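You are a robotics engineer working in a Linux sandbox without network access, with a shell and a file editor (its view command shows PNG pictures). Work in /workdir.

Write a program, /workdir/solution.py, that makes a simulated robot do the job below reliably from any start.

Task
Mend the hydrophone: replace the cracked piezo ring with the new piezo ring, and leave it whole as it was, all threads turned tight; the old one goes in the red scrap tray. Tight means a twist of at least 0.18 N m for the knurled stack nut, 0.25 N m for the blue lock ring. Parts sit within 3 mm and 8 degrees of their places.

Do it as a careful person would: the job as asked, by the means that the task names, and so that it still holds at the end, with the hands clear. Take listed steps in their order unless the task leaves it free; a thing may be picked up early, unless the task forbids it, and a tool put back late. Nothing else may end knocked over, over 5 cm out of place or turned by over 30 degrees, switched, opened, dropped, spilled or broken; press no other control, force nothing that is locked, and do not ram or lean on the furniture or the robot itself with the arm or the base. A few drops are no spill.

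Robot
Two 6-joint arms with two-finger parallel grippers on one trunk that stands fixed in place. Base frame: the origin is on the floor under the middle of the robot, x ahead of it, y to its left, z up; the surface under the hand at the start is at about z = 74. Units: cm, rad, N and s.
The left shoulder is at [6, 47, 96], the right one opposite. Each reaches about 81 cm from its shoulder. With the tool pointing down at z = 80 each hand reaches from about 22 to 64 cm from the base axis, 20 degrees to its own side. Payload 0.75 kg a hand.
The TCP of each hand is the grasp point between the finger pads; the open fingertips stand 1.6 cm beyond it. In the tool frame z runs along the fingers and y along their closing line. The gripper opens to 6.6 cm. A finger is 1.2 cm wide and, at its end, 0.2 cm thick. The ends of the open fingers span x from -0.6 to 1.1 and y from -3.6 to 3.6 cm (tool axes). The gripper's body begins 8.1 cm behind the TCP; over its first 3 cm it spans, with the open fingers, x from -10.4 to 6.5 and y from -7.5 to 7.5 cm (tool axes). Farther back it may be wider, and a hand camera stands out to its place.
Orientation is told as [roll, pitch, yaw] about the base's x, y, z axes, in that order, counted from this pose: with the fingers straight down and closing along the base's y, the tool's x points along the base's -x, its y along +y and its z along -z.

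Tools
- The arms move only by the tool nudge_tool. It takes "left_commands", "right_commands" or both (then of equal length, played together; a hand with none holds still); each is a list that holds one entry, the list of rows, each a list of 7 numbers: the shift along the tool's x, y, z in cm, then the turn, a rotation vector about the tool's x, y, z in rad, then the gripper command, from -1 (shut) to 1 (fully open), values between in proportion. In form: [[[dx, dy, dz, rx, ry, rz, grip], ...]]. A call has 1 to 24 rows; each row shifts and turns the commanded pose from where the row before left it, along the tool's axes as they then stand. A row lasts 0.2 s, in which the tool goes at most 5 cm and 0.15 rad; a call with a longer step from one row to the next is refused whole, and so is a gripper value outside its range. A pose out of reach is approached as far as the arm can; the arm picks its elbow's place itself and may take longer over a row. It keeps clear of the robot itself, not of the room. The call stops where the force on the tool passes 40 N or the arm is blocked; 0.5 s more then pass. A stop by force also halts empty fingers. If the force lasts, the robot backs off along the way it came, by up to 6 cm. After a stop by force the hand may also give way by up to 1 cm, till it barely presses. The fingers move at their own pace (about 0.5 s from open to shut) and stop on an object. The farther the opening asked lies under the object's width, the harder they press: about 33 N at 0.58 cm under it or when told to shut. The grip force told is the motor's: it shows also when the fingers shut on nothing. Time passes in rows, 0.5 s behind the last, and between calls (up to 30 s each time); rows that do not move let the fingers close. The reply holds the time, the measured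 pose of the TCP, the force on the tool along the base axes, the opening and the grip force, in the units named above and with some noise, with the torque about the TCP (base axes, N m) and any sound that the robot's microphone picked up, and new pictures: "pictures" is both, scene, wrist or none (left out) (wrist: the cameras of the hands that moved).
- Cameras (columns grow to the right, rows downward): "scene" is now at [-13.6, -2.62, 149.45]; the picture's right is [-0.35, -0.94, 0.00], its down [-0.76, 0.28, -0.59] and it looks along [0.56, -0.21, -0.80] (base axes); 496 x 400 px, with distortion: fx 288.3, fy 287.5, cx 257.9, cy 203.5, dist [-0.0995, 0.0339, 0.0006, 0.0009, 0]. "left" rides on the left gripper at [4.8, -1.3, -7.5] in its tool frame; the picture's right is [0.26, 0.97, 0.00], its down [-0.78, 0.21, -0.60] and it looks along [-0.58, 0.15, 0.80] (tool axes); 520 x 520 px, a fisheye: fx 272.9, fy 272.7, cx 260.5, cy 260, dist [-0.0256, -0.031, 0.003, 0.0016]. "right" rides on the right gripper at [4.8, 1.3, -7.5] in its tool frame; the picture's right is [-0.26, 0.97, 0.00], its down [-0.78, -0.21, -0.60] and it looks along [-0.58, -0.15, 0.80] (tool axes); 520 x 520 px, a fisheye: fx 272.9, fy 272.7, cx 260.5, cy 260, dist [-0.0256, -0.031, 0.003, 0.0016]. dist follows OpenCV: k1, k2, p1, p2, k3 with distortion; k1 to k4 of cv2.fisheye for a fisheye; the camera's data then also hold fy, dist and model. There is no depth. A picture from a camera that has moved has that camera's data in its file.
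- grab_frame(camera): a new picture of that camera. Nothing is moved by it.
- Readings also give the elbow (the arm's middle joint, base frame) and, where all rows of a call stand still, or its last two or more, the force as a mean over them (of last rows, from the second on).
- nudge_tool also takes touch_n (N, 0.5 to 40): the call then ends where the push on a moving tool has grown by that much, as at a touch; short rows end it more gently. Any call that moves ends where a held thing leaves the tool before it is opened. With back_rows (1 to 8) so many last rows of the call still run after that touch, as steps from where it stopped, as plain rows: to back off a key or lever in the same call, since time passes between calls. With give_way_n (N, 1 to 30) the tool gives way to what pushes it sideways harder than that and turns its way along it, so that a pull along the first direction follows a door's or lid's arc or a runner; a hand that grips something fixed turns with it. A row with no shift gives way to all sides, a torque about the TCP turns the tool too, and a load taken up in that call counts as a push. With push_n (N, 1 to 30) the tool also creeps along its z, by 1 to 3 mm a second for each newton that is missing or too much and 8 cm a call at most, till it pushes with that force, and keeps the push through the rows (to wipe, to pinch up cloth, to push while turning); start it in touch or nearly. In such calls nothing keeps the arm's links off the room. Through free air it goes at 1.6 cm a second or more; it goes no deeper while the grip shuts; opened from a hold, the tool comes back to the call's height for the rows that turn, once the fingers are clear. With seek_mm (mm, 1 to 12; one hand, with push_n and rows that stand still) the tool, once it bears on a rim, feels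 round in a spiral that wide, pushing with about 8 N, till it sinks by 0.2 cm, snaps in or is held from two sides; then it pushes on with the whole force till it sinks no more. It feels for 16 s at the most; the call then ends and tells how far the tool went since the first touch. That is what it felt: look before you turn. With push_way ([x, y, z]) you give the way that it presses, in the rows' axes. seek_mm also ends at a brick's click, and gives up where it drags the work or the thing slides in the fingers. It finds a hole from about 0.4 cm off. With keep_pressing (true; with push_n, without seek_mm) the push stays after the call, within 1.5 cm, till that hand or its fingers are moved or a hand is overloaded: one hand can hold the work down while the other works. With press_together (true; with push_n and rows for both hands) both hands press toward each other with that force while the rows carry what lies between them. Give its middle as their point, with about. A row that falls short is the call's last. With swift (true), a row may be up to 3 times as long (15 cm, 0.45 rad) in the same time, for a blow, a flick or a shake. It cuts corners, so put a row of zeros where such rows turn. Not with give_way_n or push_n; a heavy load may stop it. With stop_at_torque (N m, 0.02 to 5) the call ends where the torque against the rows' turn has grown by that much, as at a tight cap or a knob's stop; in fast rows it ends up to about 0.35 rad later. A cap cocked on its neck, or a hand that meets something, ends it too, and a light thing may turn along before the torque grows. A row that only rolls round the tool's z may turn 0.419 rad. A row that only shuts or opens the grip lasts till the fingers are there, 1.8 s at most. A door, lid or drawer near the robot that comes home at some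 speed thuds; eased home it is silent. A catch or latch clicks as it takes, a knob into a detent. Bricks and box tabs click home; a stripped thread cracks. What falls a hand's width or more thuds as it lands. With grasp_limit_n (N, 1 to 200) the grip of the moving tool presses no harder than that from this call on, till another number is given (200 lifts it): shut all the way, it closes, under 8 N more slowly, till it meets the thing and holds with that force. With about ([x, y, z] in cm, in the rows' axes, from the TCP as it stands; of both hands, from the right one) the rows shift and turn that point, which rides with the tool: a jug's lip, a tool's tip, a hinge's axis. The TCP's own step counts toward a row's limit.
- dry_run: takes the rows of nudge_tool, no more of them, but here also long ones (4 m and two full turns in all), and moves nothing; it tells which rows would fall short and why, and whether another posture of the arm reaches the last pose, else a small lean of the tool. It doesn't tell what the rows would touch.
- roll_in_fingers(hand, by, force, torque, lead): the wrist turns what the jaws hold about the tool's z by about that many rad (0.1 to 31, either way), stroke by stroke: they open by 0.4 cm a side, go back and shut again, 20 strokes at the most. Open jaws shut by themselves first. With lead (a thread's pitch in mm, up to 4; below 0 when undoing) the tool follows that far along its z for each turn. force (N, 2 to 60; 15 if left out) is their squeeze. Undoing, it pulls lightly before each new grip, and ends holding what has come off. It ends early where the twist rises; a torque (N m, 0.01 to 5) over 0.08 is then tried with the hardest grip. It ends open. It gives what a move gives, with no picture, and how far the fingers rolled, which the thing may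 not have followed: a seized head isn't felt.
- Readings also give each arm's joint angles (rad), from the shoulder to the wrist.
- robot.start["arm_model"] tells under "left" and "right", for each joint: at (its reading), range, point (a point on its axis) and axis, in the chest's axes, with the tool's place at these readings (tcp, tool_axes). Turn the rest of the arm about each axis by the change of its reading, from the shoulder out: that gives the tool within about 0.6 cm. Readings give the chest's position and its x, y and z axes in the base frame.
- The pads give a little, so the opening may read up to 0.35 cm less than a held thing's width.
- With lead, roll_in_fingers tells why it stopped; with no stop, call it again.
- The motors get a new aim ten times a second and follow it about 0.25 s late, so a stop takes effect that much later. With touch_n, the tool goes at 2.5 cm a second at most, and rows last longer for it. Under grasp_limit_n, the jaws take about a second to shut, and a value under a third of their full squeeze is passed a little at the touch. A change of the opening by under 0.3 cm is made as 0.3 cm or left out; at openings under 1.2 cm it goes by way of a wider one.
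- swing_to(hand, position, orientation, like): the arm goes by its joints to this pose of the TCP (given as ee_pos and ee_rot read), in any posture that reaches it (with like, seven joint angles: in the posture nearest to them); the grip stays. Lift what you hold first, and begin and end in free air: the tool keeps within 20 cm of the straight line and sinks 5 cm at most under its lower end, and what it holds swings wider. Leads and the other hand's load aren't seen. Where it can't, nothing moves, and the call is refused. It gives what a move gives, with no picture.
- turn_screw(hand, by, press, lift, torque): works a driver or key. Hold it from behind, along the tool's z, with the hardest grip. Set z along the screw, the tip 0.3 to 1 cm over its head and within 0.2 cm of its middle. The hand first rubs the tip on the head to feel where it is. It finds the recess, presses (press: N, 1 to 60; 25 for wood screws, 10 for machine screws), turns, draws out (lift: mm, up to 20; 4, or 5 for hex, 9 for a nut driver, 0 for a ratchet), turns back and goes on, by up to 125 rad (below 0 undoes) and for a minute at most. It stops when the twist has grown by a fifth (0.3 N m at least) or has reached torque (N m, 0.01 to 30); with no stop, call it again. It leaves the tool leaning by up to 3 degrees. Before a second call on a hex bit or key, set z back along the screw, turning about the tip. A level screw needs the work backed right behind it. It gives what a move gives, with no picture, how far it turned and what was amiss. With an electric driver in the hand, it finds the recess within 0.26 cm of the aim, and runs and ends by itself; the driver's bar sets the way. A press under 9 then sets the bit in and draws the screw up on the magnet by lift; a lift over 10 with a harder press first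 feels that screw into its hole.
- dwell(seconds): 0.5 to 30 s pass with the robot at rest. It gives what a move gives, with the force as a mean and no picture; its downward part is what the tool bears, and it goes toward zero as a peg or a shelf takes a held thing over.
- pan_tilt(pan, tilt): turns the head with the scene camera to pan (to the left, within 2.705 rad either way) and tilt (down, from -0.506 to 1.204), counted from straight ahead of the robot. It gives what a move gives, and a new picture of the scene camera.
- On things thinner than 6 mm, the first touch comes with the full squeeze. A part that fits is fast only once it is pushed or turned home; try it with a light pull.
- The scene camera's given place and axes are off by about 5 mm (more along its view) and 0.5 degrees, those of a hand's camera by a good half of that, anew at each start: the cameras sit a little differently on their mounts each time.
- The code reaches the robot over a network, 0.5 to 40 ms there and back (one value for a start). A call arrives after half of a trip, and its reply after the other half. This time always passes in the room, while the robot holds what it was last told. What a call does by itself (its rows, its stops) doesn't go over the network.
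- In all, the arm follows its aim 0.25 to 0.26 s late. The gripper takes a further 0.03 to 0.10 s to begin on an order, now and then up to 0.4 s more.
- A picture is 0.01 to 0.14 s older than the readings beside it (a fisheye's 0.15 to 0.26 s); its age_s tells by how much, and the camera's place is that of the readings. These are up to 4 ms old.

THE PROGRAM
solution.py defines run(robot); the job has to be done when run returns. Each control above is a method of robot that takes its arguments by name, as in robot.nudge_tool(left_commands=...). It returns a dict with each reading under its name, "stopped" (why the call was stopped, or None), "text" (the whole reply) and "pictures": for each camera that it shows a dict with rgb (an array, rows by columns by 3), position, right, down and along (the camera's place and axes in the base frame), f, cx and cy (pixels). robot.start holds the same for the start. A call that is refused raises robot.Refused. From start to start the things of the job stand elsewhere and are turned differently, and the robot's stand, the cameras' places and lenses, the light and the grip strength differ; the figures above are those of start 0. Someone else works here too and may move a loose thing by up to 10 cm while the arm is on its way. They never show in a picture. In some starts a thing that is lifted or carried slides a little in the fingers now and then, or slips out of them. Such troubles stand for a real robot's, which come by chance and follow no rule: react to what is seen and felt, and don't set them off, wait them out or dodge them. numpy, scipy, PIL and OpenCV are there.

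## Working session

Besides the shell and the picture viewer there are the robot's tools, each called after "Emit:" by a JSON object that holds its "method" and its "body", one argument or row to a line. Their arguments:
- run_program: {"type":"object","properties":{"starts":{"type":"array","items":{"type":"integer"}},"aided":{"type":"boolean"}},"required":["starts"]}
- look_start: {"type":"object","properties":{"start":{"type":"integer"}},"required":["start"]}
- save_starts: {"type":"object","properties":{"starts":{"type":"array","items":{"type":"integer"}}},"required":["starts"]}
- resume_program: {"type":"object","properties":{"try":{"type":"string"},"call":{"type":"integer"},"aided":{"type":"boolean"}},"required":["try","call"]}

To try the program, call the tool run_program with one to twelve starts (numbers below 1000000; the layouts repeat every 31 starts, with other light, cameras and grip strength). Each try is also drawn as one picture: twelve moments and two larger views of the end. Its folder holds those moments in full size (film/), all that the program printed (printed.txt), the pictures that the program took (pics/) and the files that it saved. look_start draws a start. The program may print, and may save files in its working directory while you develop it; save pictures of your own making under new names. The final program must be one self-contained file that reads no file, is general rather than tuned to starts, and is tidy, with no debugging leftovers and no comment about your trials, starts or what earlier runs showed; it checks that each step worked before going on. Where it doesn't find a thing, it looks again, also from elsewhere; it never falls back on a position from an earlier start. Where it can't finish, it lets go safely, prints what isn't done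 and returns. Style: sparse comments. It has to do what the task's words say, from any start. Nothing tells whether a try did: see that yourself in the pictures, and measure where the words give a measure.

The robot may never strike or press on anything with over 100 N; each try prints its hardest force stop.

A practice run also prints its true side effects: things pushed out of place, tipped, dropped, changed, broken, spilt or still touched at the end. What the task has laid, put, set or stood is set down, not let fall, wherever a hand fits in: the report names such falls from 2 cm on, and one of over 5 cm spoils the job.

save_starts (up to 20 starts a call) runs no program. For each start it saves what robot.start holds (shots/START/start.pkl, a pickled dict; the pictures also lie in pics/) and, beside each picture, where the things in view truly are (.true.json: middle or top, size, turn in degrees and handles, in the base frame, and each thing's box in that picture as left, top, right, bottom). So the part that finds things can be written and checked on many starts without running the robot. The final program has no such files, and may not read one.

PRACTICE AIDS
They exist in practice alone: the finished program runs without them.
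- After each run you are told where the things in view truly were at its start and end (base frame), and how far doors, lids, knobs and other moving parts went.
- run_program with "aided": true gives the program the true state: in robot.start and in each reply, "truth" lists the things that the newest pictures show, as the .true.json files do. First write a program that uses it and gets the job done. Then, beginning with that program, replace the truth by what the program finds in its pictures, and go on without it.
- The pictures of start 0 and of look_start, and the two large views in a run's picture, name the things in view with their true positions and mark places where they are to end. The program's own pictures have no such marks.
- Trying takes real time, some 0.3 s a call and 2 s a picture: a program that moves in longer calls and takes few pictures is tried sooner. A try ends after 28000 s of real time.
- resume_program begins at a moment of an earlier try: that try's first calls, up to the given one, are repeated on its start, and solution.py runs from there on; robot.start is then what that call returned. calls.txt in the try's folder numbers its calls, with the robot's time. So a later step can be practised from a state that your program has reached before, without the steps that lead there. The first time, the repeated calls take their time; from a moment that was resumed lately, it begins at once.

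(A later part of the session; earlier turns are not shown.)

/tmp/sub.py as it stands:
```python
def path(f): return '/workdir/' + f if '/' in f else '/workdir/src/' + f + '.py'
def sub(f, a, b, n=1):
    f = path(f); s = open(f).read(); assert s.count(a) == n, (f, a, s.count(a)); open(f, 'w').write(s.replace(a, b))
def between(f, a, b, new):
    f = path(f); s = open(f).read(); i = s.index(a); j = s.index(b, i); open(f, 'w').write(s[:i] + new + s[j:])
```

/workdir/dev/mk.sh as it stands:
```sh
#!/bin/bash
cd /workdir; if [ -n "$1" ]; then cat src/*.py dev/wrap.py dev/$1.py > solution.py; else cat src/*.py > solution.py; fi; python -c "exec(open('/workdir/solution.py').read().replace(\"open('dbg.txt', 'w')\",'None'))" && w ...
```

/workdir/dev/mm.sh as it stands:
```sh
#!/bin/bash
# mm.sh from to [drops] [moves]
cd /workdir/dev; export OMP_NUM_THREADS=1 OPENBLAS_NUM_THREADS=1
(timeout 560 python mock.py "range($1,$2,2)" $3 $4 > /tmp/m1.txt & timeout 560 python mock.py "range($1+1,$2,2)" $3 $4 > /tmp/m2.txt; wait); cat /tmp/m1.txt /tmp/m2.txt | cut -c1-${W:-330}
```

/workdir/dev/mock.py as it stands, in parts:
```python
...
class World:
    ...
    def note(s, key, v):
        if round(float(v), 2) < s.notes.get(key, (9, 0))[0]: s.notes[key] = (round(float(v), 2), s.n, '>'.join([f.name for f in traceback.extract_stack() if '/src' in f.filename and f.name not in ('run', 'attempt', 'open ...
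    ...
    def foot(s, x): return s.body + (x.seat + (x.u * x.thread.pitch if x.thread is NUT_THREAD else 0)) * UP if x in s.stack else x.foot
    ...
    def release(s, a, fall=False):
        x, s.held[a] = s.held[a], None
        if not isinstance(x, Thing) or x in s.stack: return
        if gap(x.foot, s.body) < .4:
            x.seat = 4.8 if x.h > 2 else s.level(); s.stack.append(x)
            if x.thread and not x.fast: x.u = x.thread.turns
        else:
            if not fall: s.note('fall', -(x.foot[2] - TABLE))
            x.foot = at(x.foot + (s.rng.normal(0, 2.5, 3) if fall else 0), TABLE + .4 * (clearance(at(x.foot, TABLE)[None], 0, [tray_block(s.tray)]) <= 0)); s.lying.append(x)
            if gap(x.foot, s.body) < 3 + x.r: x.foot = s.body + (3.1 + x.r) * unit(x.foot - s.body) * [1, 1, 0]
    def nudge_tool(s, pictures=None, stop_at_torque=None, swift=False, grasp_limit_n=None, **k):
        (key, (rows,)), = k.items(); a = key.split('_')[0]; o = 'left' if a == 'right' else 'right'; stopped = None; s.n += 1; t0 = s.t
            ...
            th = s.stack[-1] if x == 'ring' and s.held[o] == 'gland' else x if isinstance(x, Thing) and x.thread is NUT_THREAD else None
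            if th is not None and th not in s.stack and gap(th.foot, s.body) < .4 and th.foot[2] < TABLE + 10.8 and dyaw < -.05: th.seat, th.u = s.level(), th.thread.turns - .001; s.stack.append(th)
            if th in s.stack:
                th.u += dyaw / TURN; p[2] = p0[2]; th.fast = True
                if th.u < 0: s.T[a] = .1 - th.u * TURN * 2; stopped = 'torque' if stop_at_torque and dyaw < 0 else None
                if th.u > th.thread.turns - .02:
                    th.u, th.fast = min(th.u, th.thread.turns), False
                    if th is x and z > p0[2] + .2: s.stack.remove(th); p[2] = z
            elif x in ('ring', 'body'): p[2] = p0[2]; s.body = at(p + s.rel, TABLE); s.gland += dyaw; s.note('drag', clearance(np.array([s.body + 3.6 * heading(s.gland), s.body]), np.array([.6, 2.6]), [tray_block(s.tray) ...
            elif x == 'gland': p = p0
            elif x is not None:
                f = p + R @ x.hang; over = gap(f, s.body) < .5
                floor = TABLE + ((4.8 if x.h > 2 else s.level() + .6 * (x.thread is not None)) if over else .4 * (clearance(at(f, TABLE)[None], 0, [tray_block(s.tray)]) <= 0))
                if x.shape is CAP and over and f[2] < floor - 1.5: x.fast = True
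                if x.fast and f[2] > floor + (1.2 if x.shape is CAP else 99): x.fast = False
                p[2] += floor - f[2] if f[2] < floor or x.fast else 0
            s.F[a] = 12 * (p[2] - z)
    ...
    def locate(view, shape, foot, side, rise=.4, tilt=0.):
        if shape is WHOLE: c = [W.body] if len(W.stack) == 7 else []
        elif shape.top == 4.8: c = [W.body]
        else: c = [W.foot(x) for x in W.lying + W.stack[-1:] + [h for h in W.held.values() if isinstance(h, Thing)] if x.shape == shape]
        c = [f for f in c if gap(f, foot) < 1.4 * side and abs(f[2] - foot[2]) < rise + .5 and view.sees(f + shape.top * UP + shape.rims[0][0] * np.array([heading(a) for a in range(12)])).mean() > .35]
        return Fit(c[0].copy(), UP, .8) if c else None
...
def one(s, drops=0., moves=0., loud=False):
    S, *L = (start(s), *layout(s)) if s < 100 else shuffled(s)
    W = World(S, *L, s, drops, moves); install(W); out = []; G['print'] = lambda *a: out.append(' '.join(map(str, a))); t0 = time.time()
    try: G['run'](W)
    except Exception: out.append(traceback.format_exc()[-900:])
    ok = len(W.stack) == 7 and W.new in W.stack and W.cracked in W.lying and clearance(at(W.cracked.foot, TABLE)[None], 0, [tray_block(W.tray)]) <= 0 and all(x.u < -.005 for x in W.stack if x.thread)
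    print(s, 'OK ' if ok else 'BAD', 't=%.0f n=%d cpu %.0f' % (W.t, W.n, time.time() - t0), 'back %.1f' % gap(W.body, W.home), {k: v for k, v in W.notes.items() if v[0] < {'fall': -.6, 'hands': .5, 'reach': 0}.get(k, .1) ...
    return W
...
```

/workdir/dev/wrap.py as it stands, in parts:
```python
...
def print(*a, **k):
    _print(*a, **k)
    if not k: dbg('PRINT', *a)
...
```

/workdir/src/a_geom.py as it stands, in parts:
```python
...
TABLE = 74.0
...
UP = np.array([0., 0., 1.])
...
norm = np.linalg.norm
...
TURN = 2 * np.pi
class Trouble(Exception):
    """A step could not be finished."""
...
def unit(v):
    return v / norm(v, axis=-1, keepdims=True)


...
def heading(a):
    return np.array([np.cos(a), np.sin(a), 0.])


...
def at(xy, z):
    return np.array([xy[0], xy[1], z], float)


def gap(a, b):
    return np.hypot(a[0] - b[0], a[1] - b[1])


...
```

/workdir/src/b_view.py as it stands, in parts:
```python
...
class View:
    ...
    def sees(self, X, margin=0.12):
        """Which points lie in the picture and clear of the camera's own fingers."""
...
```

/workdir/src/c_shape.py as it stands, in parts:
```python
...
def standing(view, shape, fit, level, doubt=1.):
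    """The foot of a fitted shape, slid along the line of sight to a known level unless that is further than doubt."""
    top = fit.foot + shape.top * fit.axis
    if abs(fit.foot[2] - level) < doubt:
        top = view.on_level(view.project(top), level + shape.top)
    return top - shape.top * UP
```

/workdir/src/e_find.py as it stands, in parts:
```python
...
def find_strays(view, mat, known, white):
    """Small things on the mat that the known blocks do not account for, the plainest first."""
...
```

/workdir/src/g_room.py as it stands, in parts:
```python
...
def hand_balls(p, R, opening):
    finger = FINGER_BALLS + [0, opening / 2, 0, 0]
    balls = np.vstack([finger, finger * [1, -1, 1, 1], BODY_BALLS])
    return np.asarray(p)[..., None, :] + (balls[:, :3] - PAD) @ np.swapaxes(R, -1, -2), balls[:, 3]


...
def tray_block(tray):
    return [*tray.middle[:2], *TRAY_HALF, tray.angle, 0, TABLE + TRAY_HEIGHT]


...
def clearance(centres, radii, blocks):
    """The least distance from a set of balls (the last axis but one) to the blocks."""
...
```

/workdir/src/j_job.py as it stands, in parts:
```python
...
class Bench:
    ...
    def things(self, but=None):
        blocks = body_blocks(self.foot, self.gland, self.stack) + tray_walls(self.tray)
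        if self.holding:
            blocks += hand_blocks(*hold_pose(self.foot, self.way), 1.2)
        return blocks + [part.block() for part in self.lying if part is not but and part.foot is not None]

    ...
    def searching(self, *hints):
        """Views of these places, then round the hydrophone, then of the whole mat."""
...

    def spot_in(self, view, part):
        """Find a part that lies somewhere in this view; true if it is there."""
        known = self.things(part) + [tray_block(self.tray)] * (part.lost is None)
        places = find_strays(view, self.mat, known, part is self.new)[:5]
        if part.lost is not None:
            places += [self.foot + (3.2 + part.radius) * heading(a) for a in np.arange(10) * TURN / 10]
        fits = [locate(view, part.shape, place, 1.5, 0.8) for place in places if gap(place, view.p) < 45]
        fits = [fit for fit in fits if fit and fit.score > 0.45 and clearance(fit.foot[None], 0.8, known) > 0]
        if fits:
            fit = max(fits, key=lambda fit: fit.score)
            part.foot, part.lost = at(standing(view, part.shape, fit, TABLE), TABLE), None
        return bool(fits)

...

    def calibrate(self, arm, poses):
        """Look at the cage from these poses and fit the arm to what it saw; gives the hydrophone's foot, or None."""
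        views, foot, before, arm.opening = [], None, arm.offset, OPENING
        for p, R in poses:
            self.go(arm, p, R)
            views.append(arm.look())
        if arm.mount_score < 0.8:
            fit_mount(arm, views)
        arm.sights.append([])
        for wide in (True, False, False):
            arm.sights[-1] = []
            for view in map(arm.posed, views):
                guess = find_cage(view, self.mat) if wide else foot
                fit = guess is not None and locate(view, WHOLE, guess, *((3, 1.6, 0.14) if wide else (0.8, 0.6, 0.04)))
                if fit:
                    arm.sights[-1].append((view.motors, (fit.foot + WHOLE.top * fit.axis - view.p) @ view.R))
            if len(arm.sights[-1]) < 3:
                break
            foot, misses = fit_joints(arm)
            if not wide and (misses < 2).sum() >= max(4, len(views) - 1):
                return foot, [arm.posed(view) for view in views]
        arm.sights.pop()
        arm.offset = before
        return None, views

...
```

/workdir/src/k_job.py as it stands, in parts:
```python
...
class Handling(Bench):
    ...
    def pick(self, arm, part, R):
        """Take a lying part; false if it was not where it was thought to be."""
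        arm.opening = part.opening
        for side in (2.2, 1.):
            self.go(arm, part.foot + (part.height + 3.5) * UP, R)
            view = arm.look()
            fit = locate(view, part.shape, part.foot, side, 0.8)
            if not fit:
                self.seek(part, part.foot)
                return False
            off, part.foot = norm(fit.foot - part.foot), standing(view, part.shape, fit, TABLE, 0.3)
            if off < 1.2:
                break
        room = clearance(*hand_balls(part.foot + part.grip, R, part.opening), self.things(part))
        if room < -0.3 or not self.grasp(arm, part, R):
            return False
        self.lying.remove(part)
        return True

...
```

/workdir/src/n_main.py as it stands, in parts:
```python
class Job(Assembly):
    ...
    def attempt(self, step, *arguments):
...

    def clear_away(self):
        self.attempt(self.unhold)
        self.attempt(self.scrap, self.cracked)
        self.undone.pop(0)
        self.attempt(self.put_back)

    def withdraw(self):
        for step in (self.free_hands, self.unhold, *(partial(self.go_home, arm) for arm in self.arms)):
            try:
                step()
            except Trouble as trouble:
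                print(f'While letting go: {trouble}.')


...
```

```bash
cd /workdir/dev; cat > t1.py <<'EOF'
from mock import *
for s in eval(sys.argv[1]):
    W = one(s, *map(float, sys.argv[2:]))
    print('   body', W.body, 'gland %.0f' % np.degrees(W.gland), 'tray', W.tray, 'mat', W.mat, [(x.name, x.foot[:2].round(1)) for x in W.lying])
EOF
export OMP_NUM_THREADS=1; (python t1.py "[2,6]" 0.004 0.02 > /tmp/a.txt & python t1.py "[8,19]" 0.004 0.02; wait; cat /tmp/a.txt) | cut -c1-900
```

```text
8 BAD t=479 n=327 cpu 10 back 10.0 {} TA: the right hand lost its load at [ 45.1 -11.5  88.9]. TA: the new piezo ring is not in sight. Stopped: the new piezo ring is not in sight.
   body [ 41.118 -10.079  74.   ] gland -199 tray Tray(middle=array([39.3,  7.4, 74. ]), angle=np.float64(-0.9948376736367679)) mat Mat(front=np.float64(24.25), right=np.float64(-40.0), left=np.float64(14.5)) [('new piezo ring', array([ 41.1, -14.6]))]
19 BAD t=433 n=309 cpu 9 back 15.7 {'drag': (-2.07, 47, 'set_up>bring_to_station>align>swivel')} TA: the new piezo ring is not in sight. Stopped: the new piezo ring is not in sight.
   body [ 36.988 -13.985  74.   ] gland 81 tray Tray(middle=array([55.6,  3.9, 74. ]), angle=np.float64(-1.3439035240356338)) mat Mat(front=np.float64(24.0), right=np.float64(-47.0), left=np.float64(8.75)) [('new piezo ring', array([ 37.8, -15.8]))]
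2 BAD t=715 n=433 cpu 12 back 3.7 {} TA: the right hand lost its load at [33.5 -4.8 86.3]. TA: the right hand lost its load at [45.1 -5.8 87. ]. TA: the brass electrode is not in sight. Stopped: the brass electrode is not in sight.
   body [45.017 -9.023 74.   ] gland 89 tray Tray(middle=array([35.7,  7.8, 74. ]), angle=np.float64(1.6231562043547265)) mat Mat(front=np.float64(24.5), right=np.float64(-25.0), left=np.float64(30.25)) [('yellow cage', array([ 49.8, -18.5])), ('black cap', array([ 42.3, -18.5])), ('stack nut', array([ 36., -11.])), ('green insulator', array([33.4, -7.5])), ('upper piezo ring', array([ 36. , -17.2])), ('lower piezo ring', array([28.5, -2.2])), ('brass electrode', array([44.6, -4.3]))]
6 BAD t=562 n=372 cpu 11 back 17.5 {} TA: the right hand lost its load at [35.  -1.  88.7]. TA: the right hand lost its load at [35.  -1.  83.8]. TA: the right hand lost its load at [35.  -1.  84.8]. TA: the right hand lost its load at [35. -1. 84.]. TA: the right hand lost its load at [ 35.2 -21.   86.2]. TA: the brass electrode is not in sight. Stopped: the brass electrode is not in sight.
   body [34.976 -1.008 74.   ] gland 85 tray Tray(middle=array([50.6, 12.3, 74. ]), angle=np.float64(3.12413936106985)) mat Mat(front=np.float64(25.5), right=np.float64(-30.75), left=np.float64(24.25)) [('new piezo ring', array([ 38.4, -23.7])), ('yellow cage', array([ 48.5, -12.3])), ('black cap', array([ 47.3, -19.8])), ('stack nut', array([41. , -8.5])), ('green insulator', array([ 43.5, -24.7])), ('upper piezo ring', array([ 39.8, -16. ])), ('brass electrode', array([ 39.2, -22.5]))]
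```

```bash
cd /workdir; python - <<'EOF'
import sys; sys.path.insert(0,'/tmp')
from sub import *
between('j_job', "    def spot_in", "        if fits:", '''    def spot_in(self, view, part):
        """Find a part that lies somewhere in this view; true if it is there."""
        gland, *known = self.things(part) + [tray_block(self.tray)] * (part.lost is None)
        places = find_strays(view, self.mat, [gland, *known], part is self.new)[:5]
        if part.spot is not None:
            places += [self.foot + (3.2 + part.radius) * heading(a) for a in np.arange(10) * TURN / 10]
        fits = [locate(view, part.shape, place, 1.5, 0.8) for place in places if gap(place, view.p) < 45]
        fits = [fit for fit in fits if fit and fit.score > 0.45 and clearance(fit.foot[None], 0.8, known) > 0]
''')
sub('dev/mock.py', "            if gap(x.foot, s.body) < 3 + x.r: x.foot = s.body + (3.1 + x.r) * unit(x.foot - s.body) * [1, 1, 0]\n", """            s.apart(x)
    def apart(s, x):
        for _ in range(6):
            for c, r in [(y.foot, y.r) for y in s.lying if y is not x] + [(s.body, 2.6)] + [(s.body + 3.4 * heading(s.gland), .8)] * (x.h > 1.2):
                if gap(x.foot, c) < r + x.r: x.foot = at(c, x.foot[2]) + (r + x.r + .02) * unit((x.foot - c) * [1, 1, 0])
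""")
sub('dev/mock.py', "s.gland += dyaw; s.note('drag'", "s.gland += dyaw; [s.apart(y) for y in s.lying]; s.note('drag'")
EOF
cd dev; export OMP_NUM_THREADS=1; (python t1.py "[2,6]" 0.004 0.02 > /tmp/a.txt & python t1.py "[8,19]" 0.004 0.02; wait; cat /tmp/a.txt) | cut -c1-900
```

```text
8 OK  t=914 n=583 cpu 17 back 0.0 {'drag': (0.02, 124, '')} TA: the right hand lost its load at [ 45.1 -11.5  88.9]. TA: the right hand lost its load at [42.8 -3.9 87. ].
   body [ 49.497 -15.5    74.   ] gland -426 tray Tray(middle=array([39.3,  7.4, 74. ]), angle=np.float64(-0.9948376736367679)) mat Mat(front=np.float64(24.25), right=np.float64(-40.0), left=np.float64(14.5)) [('lower piezo ring', array([39.3,  7.4]))]
19 OK  t=798 n=490 cpu 12 back 0.0 {'drag': (0.01, 47, ''), 'load': (0.08, 84, '')} TA: the right hand lost its load at [ 37. -14.  88.]. TA: the right hand lost its load at [ 37.  -14.   93.4].
   body [ 52.703 -13.4    74.   ] gland -39 tray Tray(middle=array([55.6,  3.9, 74. ]), angle=np.float64(-1.3439035240356338)) mat Mat(front=np.float64(24.0), right=np.float64(-47.0), left=np.float64(8.75)) [('upper piezo ring', array([55.6,  3.9]))]
2 OK  t=924 n=558 cpu 16 back 0.0 {} TA: the right hand lost its load at [33.5 -4.8 86.3]. TA: the right hand lost its load at [45.1 -5.8 87. ]. TA: the right hand lost its load at [42.7 -6.2 88.9].
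   body [45.698 -5.395 74.   ] gland 55 tray Tray(middle=array([35.7,  7.8, 74. ]), angle=np.float64(1.6231562043547265)) mat Mat(front=np.float64(24.5), right=np.float64(-25.0), left=np.float64(30.25)) [('lower piezo ring', array([35.7,  7.8]))]
6 OK  t=814 n=517 cpu 14 back 0.0 {} TA: the right hand lost its load at [35.  -1.  88.7]. TA: the right hand lost its load at [35.  -1.  83.8]. TA: the right hand lost its load at [35.  -1.  84.8]. TA: the right hand lost its load at [35. -1. 84.]. TA: the right hand lost its load at [ 35.2 -21.   86.2].
   body [36.696 16.397 74.   ] gland 62 tray Tray(middle=array([50.6, 12.3, 74. ]), angle=np.float64(3.12413936106985)) mat Mat(front=np.float64(25.5), right=np.float64(-30.75), left=np.float64(24.25)) [('lower piezo ring', array([50.6, 12.3]))]
```

```bash
cd /workdir; W=2000 dev/mm.sh 200 250 0.004 0.02 | sed 's/TA: the [a-z]* hand lost its load at \[[^]]*\]\./L/g; s/TA: the [a-z]* hand was stopped at \[[^]]*\]: left the tool\./L/g' | cut -c1-330 | grep -v "OK .*{}[ L]*$"
```

```text
200 OK  t=826 n=513 cpu 13 back 0.0 {'load': (0.02, 258, '')} L L L
202 BAD t=146 n=116 cpu 4 back 0.0 {} TA: the new piezo ring is out of reach. Stopped: the new piezo ring is out of reach.
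206 OK  t=864 n=547 cpu 29 back 0.0 {'room': (-0.51, 527, 'scrap>carry>lay>let_go>open'), 'hands': (-0.49, 451, 'put_on>tighten>stroke>settle')} L L L L L L
212 OK  t=764 n=477 cpu 11 back 0.0 {'parts': (0.07, 283, ''), 'room': (-1.09, 449, 'scrap>carry>lay>let_go>open')} L
226 OK  t=800 n=500 cpu 15 back 0.1 {'room': (-0.54, 78, 'stage>carry>pick>grasp>settle'), 'load': (0.02, 284, '')} L
228 OK  t=749 n=477 cpu 15 back 2.0 {'parts': (-0.31, 303, 'set_on>fetch>pick>grasp>grip'), 'load': (0.02, 282, '')} L L
230 OK  t=917 n=574 cpu 20 back 0.0 {'room': (-0.14, 77, '')} L L L
234 OK  t=771 n=476 cpu 17 back 0.0 {'load': (0.02, 333, '')} L L
236 OK  t=901 n=556 cpu 17 back 0.0 {'parts': (-3.33, 370, 'set_on>fetch>pick>grasp>settle'), 'load': (0.02, 293, '')} L L
240 OK  t=793 n=494 cpu 19 back 0.0 {'parts': (0.09, 90, '')} L
242 OK  t=935 n=589 cpu 28 back 0.0 {'parts': (-4.67, 236, 'take_off>park>lay>let_go>open'), 'load': (-2.07, 221, 'park>lay>bring>go>go')} L L L L
248 OK  t=1033 n=667 cpu 17 back 0.0 {'parts': (-0.33, 422, 'set_on>fetch>pick>grasp>grip'), 'room': (-0.04, 75, ''), 'load': (0.01, 276, '')} L L L L L L L L
201 OK  t=769 n=473 cpu 20 back 0.0 {'room': (-0.92, 78, 'stage>carry>pick>grasp>settle'), 'hands': (-0.49, 367, 'put_on>tighten>stroke>settle')} L L L
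205 OK  t=674 n=414 cpu 12 back 1.4 {'room': (-0.91, 75, 'stage>carry>pick>grasp>settle')}
207 OK  t=728 n=450 cpu 11 back 0.0 {'load': (0.02, 291, '')} L L L
209 OK  t=728 n=438 cpu 11 back 0.0 {'hands': (-0.5, 330, 'put_on>tighten>stroke>settle')} L
215 OK  t=718 n=441 cpu 12 back 0.0 {'parts': (-3.41, 249, 'set_on>fetch>pick>grasp>settle'), 'load': (-2.04, 191, 'park>lay>bring>go>go')} L
221 OK  t=767 n=476 cpu 12 back 0.0 {'load': (-0.11, 322, '')} L L
225 OK  t=747 n=457 cpu 13 back 0.0 {'room': (-1.83, 76, 'stage>carry>pick>grasp>settle')} L
233 OK  t=723 n=454 cpu 12 back 0.0 {'room': (-1.4, 74, 'stage>carry>pick>grasp>settle'), 'load': (0.02, 231, '')} L L L
235 OK  t=767 n=466 cpu 25 back 0.0 {'hands': (-0.51, 348, 'put_on>tighten>stroke>settle')} L
237 OK  t=852 n=551 cpu 23 back 8.9 {} L L TA: the upper piezo ring is not in sight. Stopped: the upper piezo ring is not in sight.
241 OK  t=759 n=466 cpu 14 back 0.0 {'load': (0.02, 256, '')} L L
243 BAD t=244 n=181 cpu 30 back 7.4 {} TA: the new piezo ring is out of reach. Stopped: the new piezo ring is out of reach.
247 OK  t=796 n=497 cpu 14 back 0.0 {'parts': (-3.74, 345, 'seek><genexpr>>searching>unhold>open')} L L L
```

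```bash
cd /workdir; python - <<'EOF'
import sys; sys.path.insert(0,'/tmp')
from sub import *
between('j_job', "    def spot_in", "    def calibrate(", '''    def spot_in(self, view, part, places=()):
        """Find a part that lies somewhere in this view, or half hidden at one of these places; true if it is there."""
        gland, *known = self.things(part) + [tray_block(self.tray)] * (part.spot is None)
        places = [*find_strays(view, self.mat, [gland, *known], part is self.new)[:5], *places]
        fits = [locate(view, part.shape, place, 1.5, 0.8) for place in places if gap(place, view.p) < 45]
        fits = [fit for fit in fits if fit and fit.score > 0.45 and clearance(fit.foot[None], 0.8, known) > 0]
        if fits:
            fit = max(fits, key=lambda fit: fit.score)
            part.foot = at(standing(view, part.shape, fit, TABLE), TABLE)
        return bool(fits)

    def seek(self, part, *hints):
        close = [self.foot + (3.2 + part.radius) * heading(a) for a in np.arange(10) * TURN / 10 if self.worker]
        if not any(self.spot_in(view, part, close) for view in self.searching(*hints)):
            raise Trouble(f'the {part.name} is not in sight')

    def notice_moved(self, view, load):
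        """True if a lying part that should show in the view, past the hand's load, is found elsewhere in it."""
        for part in self.lying:
            foot, top = part.foot, part.foot + part.height * UP
            sight = np.linspace(top, view.p, 60)
            rim = top + part.radius * np.array([heading(a) for a in range(7)])
            if view.sees(rim).all() and norm(sight - load, axis=1).min() > 3.5:
                if clearance(sight, 0.7, self.things(part)) > 0 and not locate(view, part.shape, foot, 1., 0.8):
                    if self.spot_in(view, part) and gap(part.foot, foot) > 1.5:
                        return True
        return False

''')
sub('k_job', "        room = clearance(*hand_balls(part.foot + part.grip, R, part.opening), self.things(part))", "        self.notice_moved(view, part.foot)\n        room = clearance(*hand_balls(part.foot + part.grip, R, part.opening), self.things(part))")
between('n_main', "    def clear_away", "    def withdraw", '''    def clear_away(self):
        self.attempt(self.unhold)
        try:
            self.attempt(self.scrap, self.cracked)
            self.undone.pop(0)
        finally:
            self.attempt(self.put_back)

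''')
EOF
cd dev; export OMP_NUM_THREADS=1; (python t1.py "[202,237,236]" 0.004 0.02 > /tmp/a.txt & python t1.py "[243,242,215]" 0.004 0.02; wait; cat /tmp/a.txt) | sed 's/np.float64//g' | cut -c1-500
```

```text
243 BAD t=244 n=181 cpu 30 back 7.4 {} TA: the new piezo ring is out of reach. Stopped: the new piezo ring is out of reach.
   body [ 40.996 -10.996  74.   ] gland 85 tray Tray(middle=array([ 41.956, -26.14 ,  74.   ]), angle=-0.09596786120219991) mat Mat(front=(29.75), right=(-46.5), left=(8.25)) [('new piezo ring', array([66. ,  1.5]))]
242 OK  t=935 n=589 cpu 27 back 0.0 {'parts': (-4.67, 236, 'take_off>park>lay>let_go>open'), 'load': (-2.07, 221, 'park>lay>bring>go>go')} TA: the left hand lost its load at [38.  10.  91.7]. TA: the left hand lost its load at [37.9  9.9 83.8]. TA: the left hand lost its load at [37.9 10.  84.4]. TA: the left hand lost its load at [36.8  6.5 91.8].
   body [37.565 17.218 74.   ] gland 28 tray Tray(middle=array([51.873, -5.061, 74.   ]), angle=-0.13103160395812052) mat Mat(front=(24.5), right=(-25.0), left=(30.25)) [('lower piezo ring', array([51.9, -5.1]))]
215 OK  t=718 n=441 cpu 12 back 0.0 {'parts': (-3.41, 249, 'set_on>fetch>pick>grasp>settle'), 'load': (-2.04, 191, 'park>lay>bring>go>go')} TA: the right hand lost its load at [36.  -4.  89.5].
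   body [ 49.963 -10.522  74.   ] gland 41 tray Tray(middle=array([48.043,  1.879, 74.   ]), angle=-0.092442707740789) mat Mat(front=(24.5), right=(-26.25), left=(28.0)) [('upper piezo ring', array([48. ,  1.9]))]
202 BAD t=146 n=116 cpu 6 back 0.0 {} TA: the new piezo ring is out of reach. Stopped: the new piezo ring is out of reach.
   body [51.061 -8.663 74.   ] gland 15 tray Tray(middle=array([53.678,  3.646, 74.   ]), angle=-0.15108328710538188) mat Mat(front=(24.5), right=(-25.0), left=(30.25)) [('new piezo ring', array([64.7, -5.7]))]
237 OK  t=883 n=572 cpu 21 back 0.0 {} TA: the right hand lost its load at [ 38.3 -12.6  88.9]. TA: the right hand lost its load at [ 41.1 -20.9  86.1]. TA: the upper piezo ring is not in sight. Stopped: the upper piezo ring is not in sight.
   body [ 40.256 -19.438  74.   ] gland -21 tray Tray(middle=array([ 35.425, -29.806,  74.   ]), angle=-0.20572487601073586) mat Mat(front=(24.75), right=(-39.25), left=(15.75)) [('upper piezo ring', array([ 38.1, -26.5]))]
236 OK  t=859 n=535 cpu 17 back 0.0 {'parts': (-3.26, 332, 'set_on>fetch>pick>grasp>settle'), 'load': (0.02, 293, '')} TA: the right hand lost its load at [ 41.6 -10.1  86.5]. TA: the right hand lost its load at [ 41.5 -16.4  88.8].
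   body [ 50.866 -11.519  74.   ] gland 20 tray Tray(middle=array([44.592, -0.412, 74.   ]), angle=-0.3896697640427207) mat Mat(front=(30.5), right=(-31.75), left=(23.0)) [('lower piezo ring', array([44.7, -0.4]))]
```

```bash
cd /workdir; dev/mm.sh 0 4 && dev/mk.sh g4
```

```text
0 OK  t=769 n=475 cpu 22 back 0.0 {}
2 OK  t=760 n=470 cpu 15 back 0.0 {}
1 OK  t=690 n=417 cpu 12 back 0.0 {}
3 OK  t=670 n=415 cpu 14 back 0.0 {'room': (-2.45, 74, 'stage>carry>pick>grasp>settle')}
2052 solution.py
```

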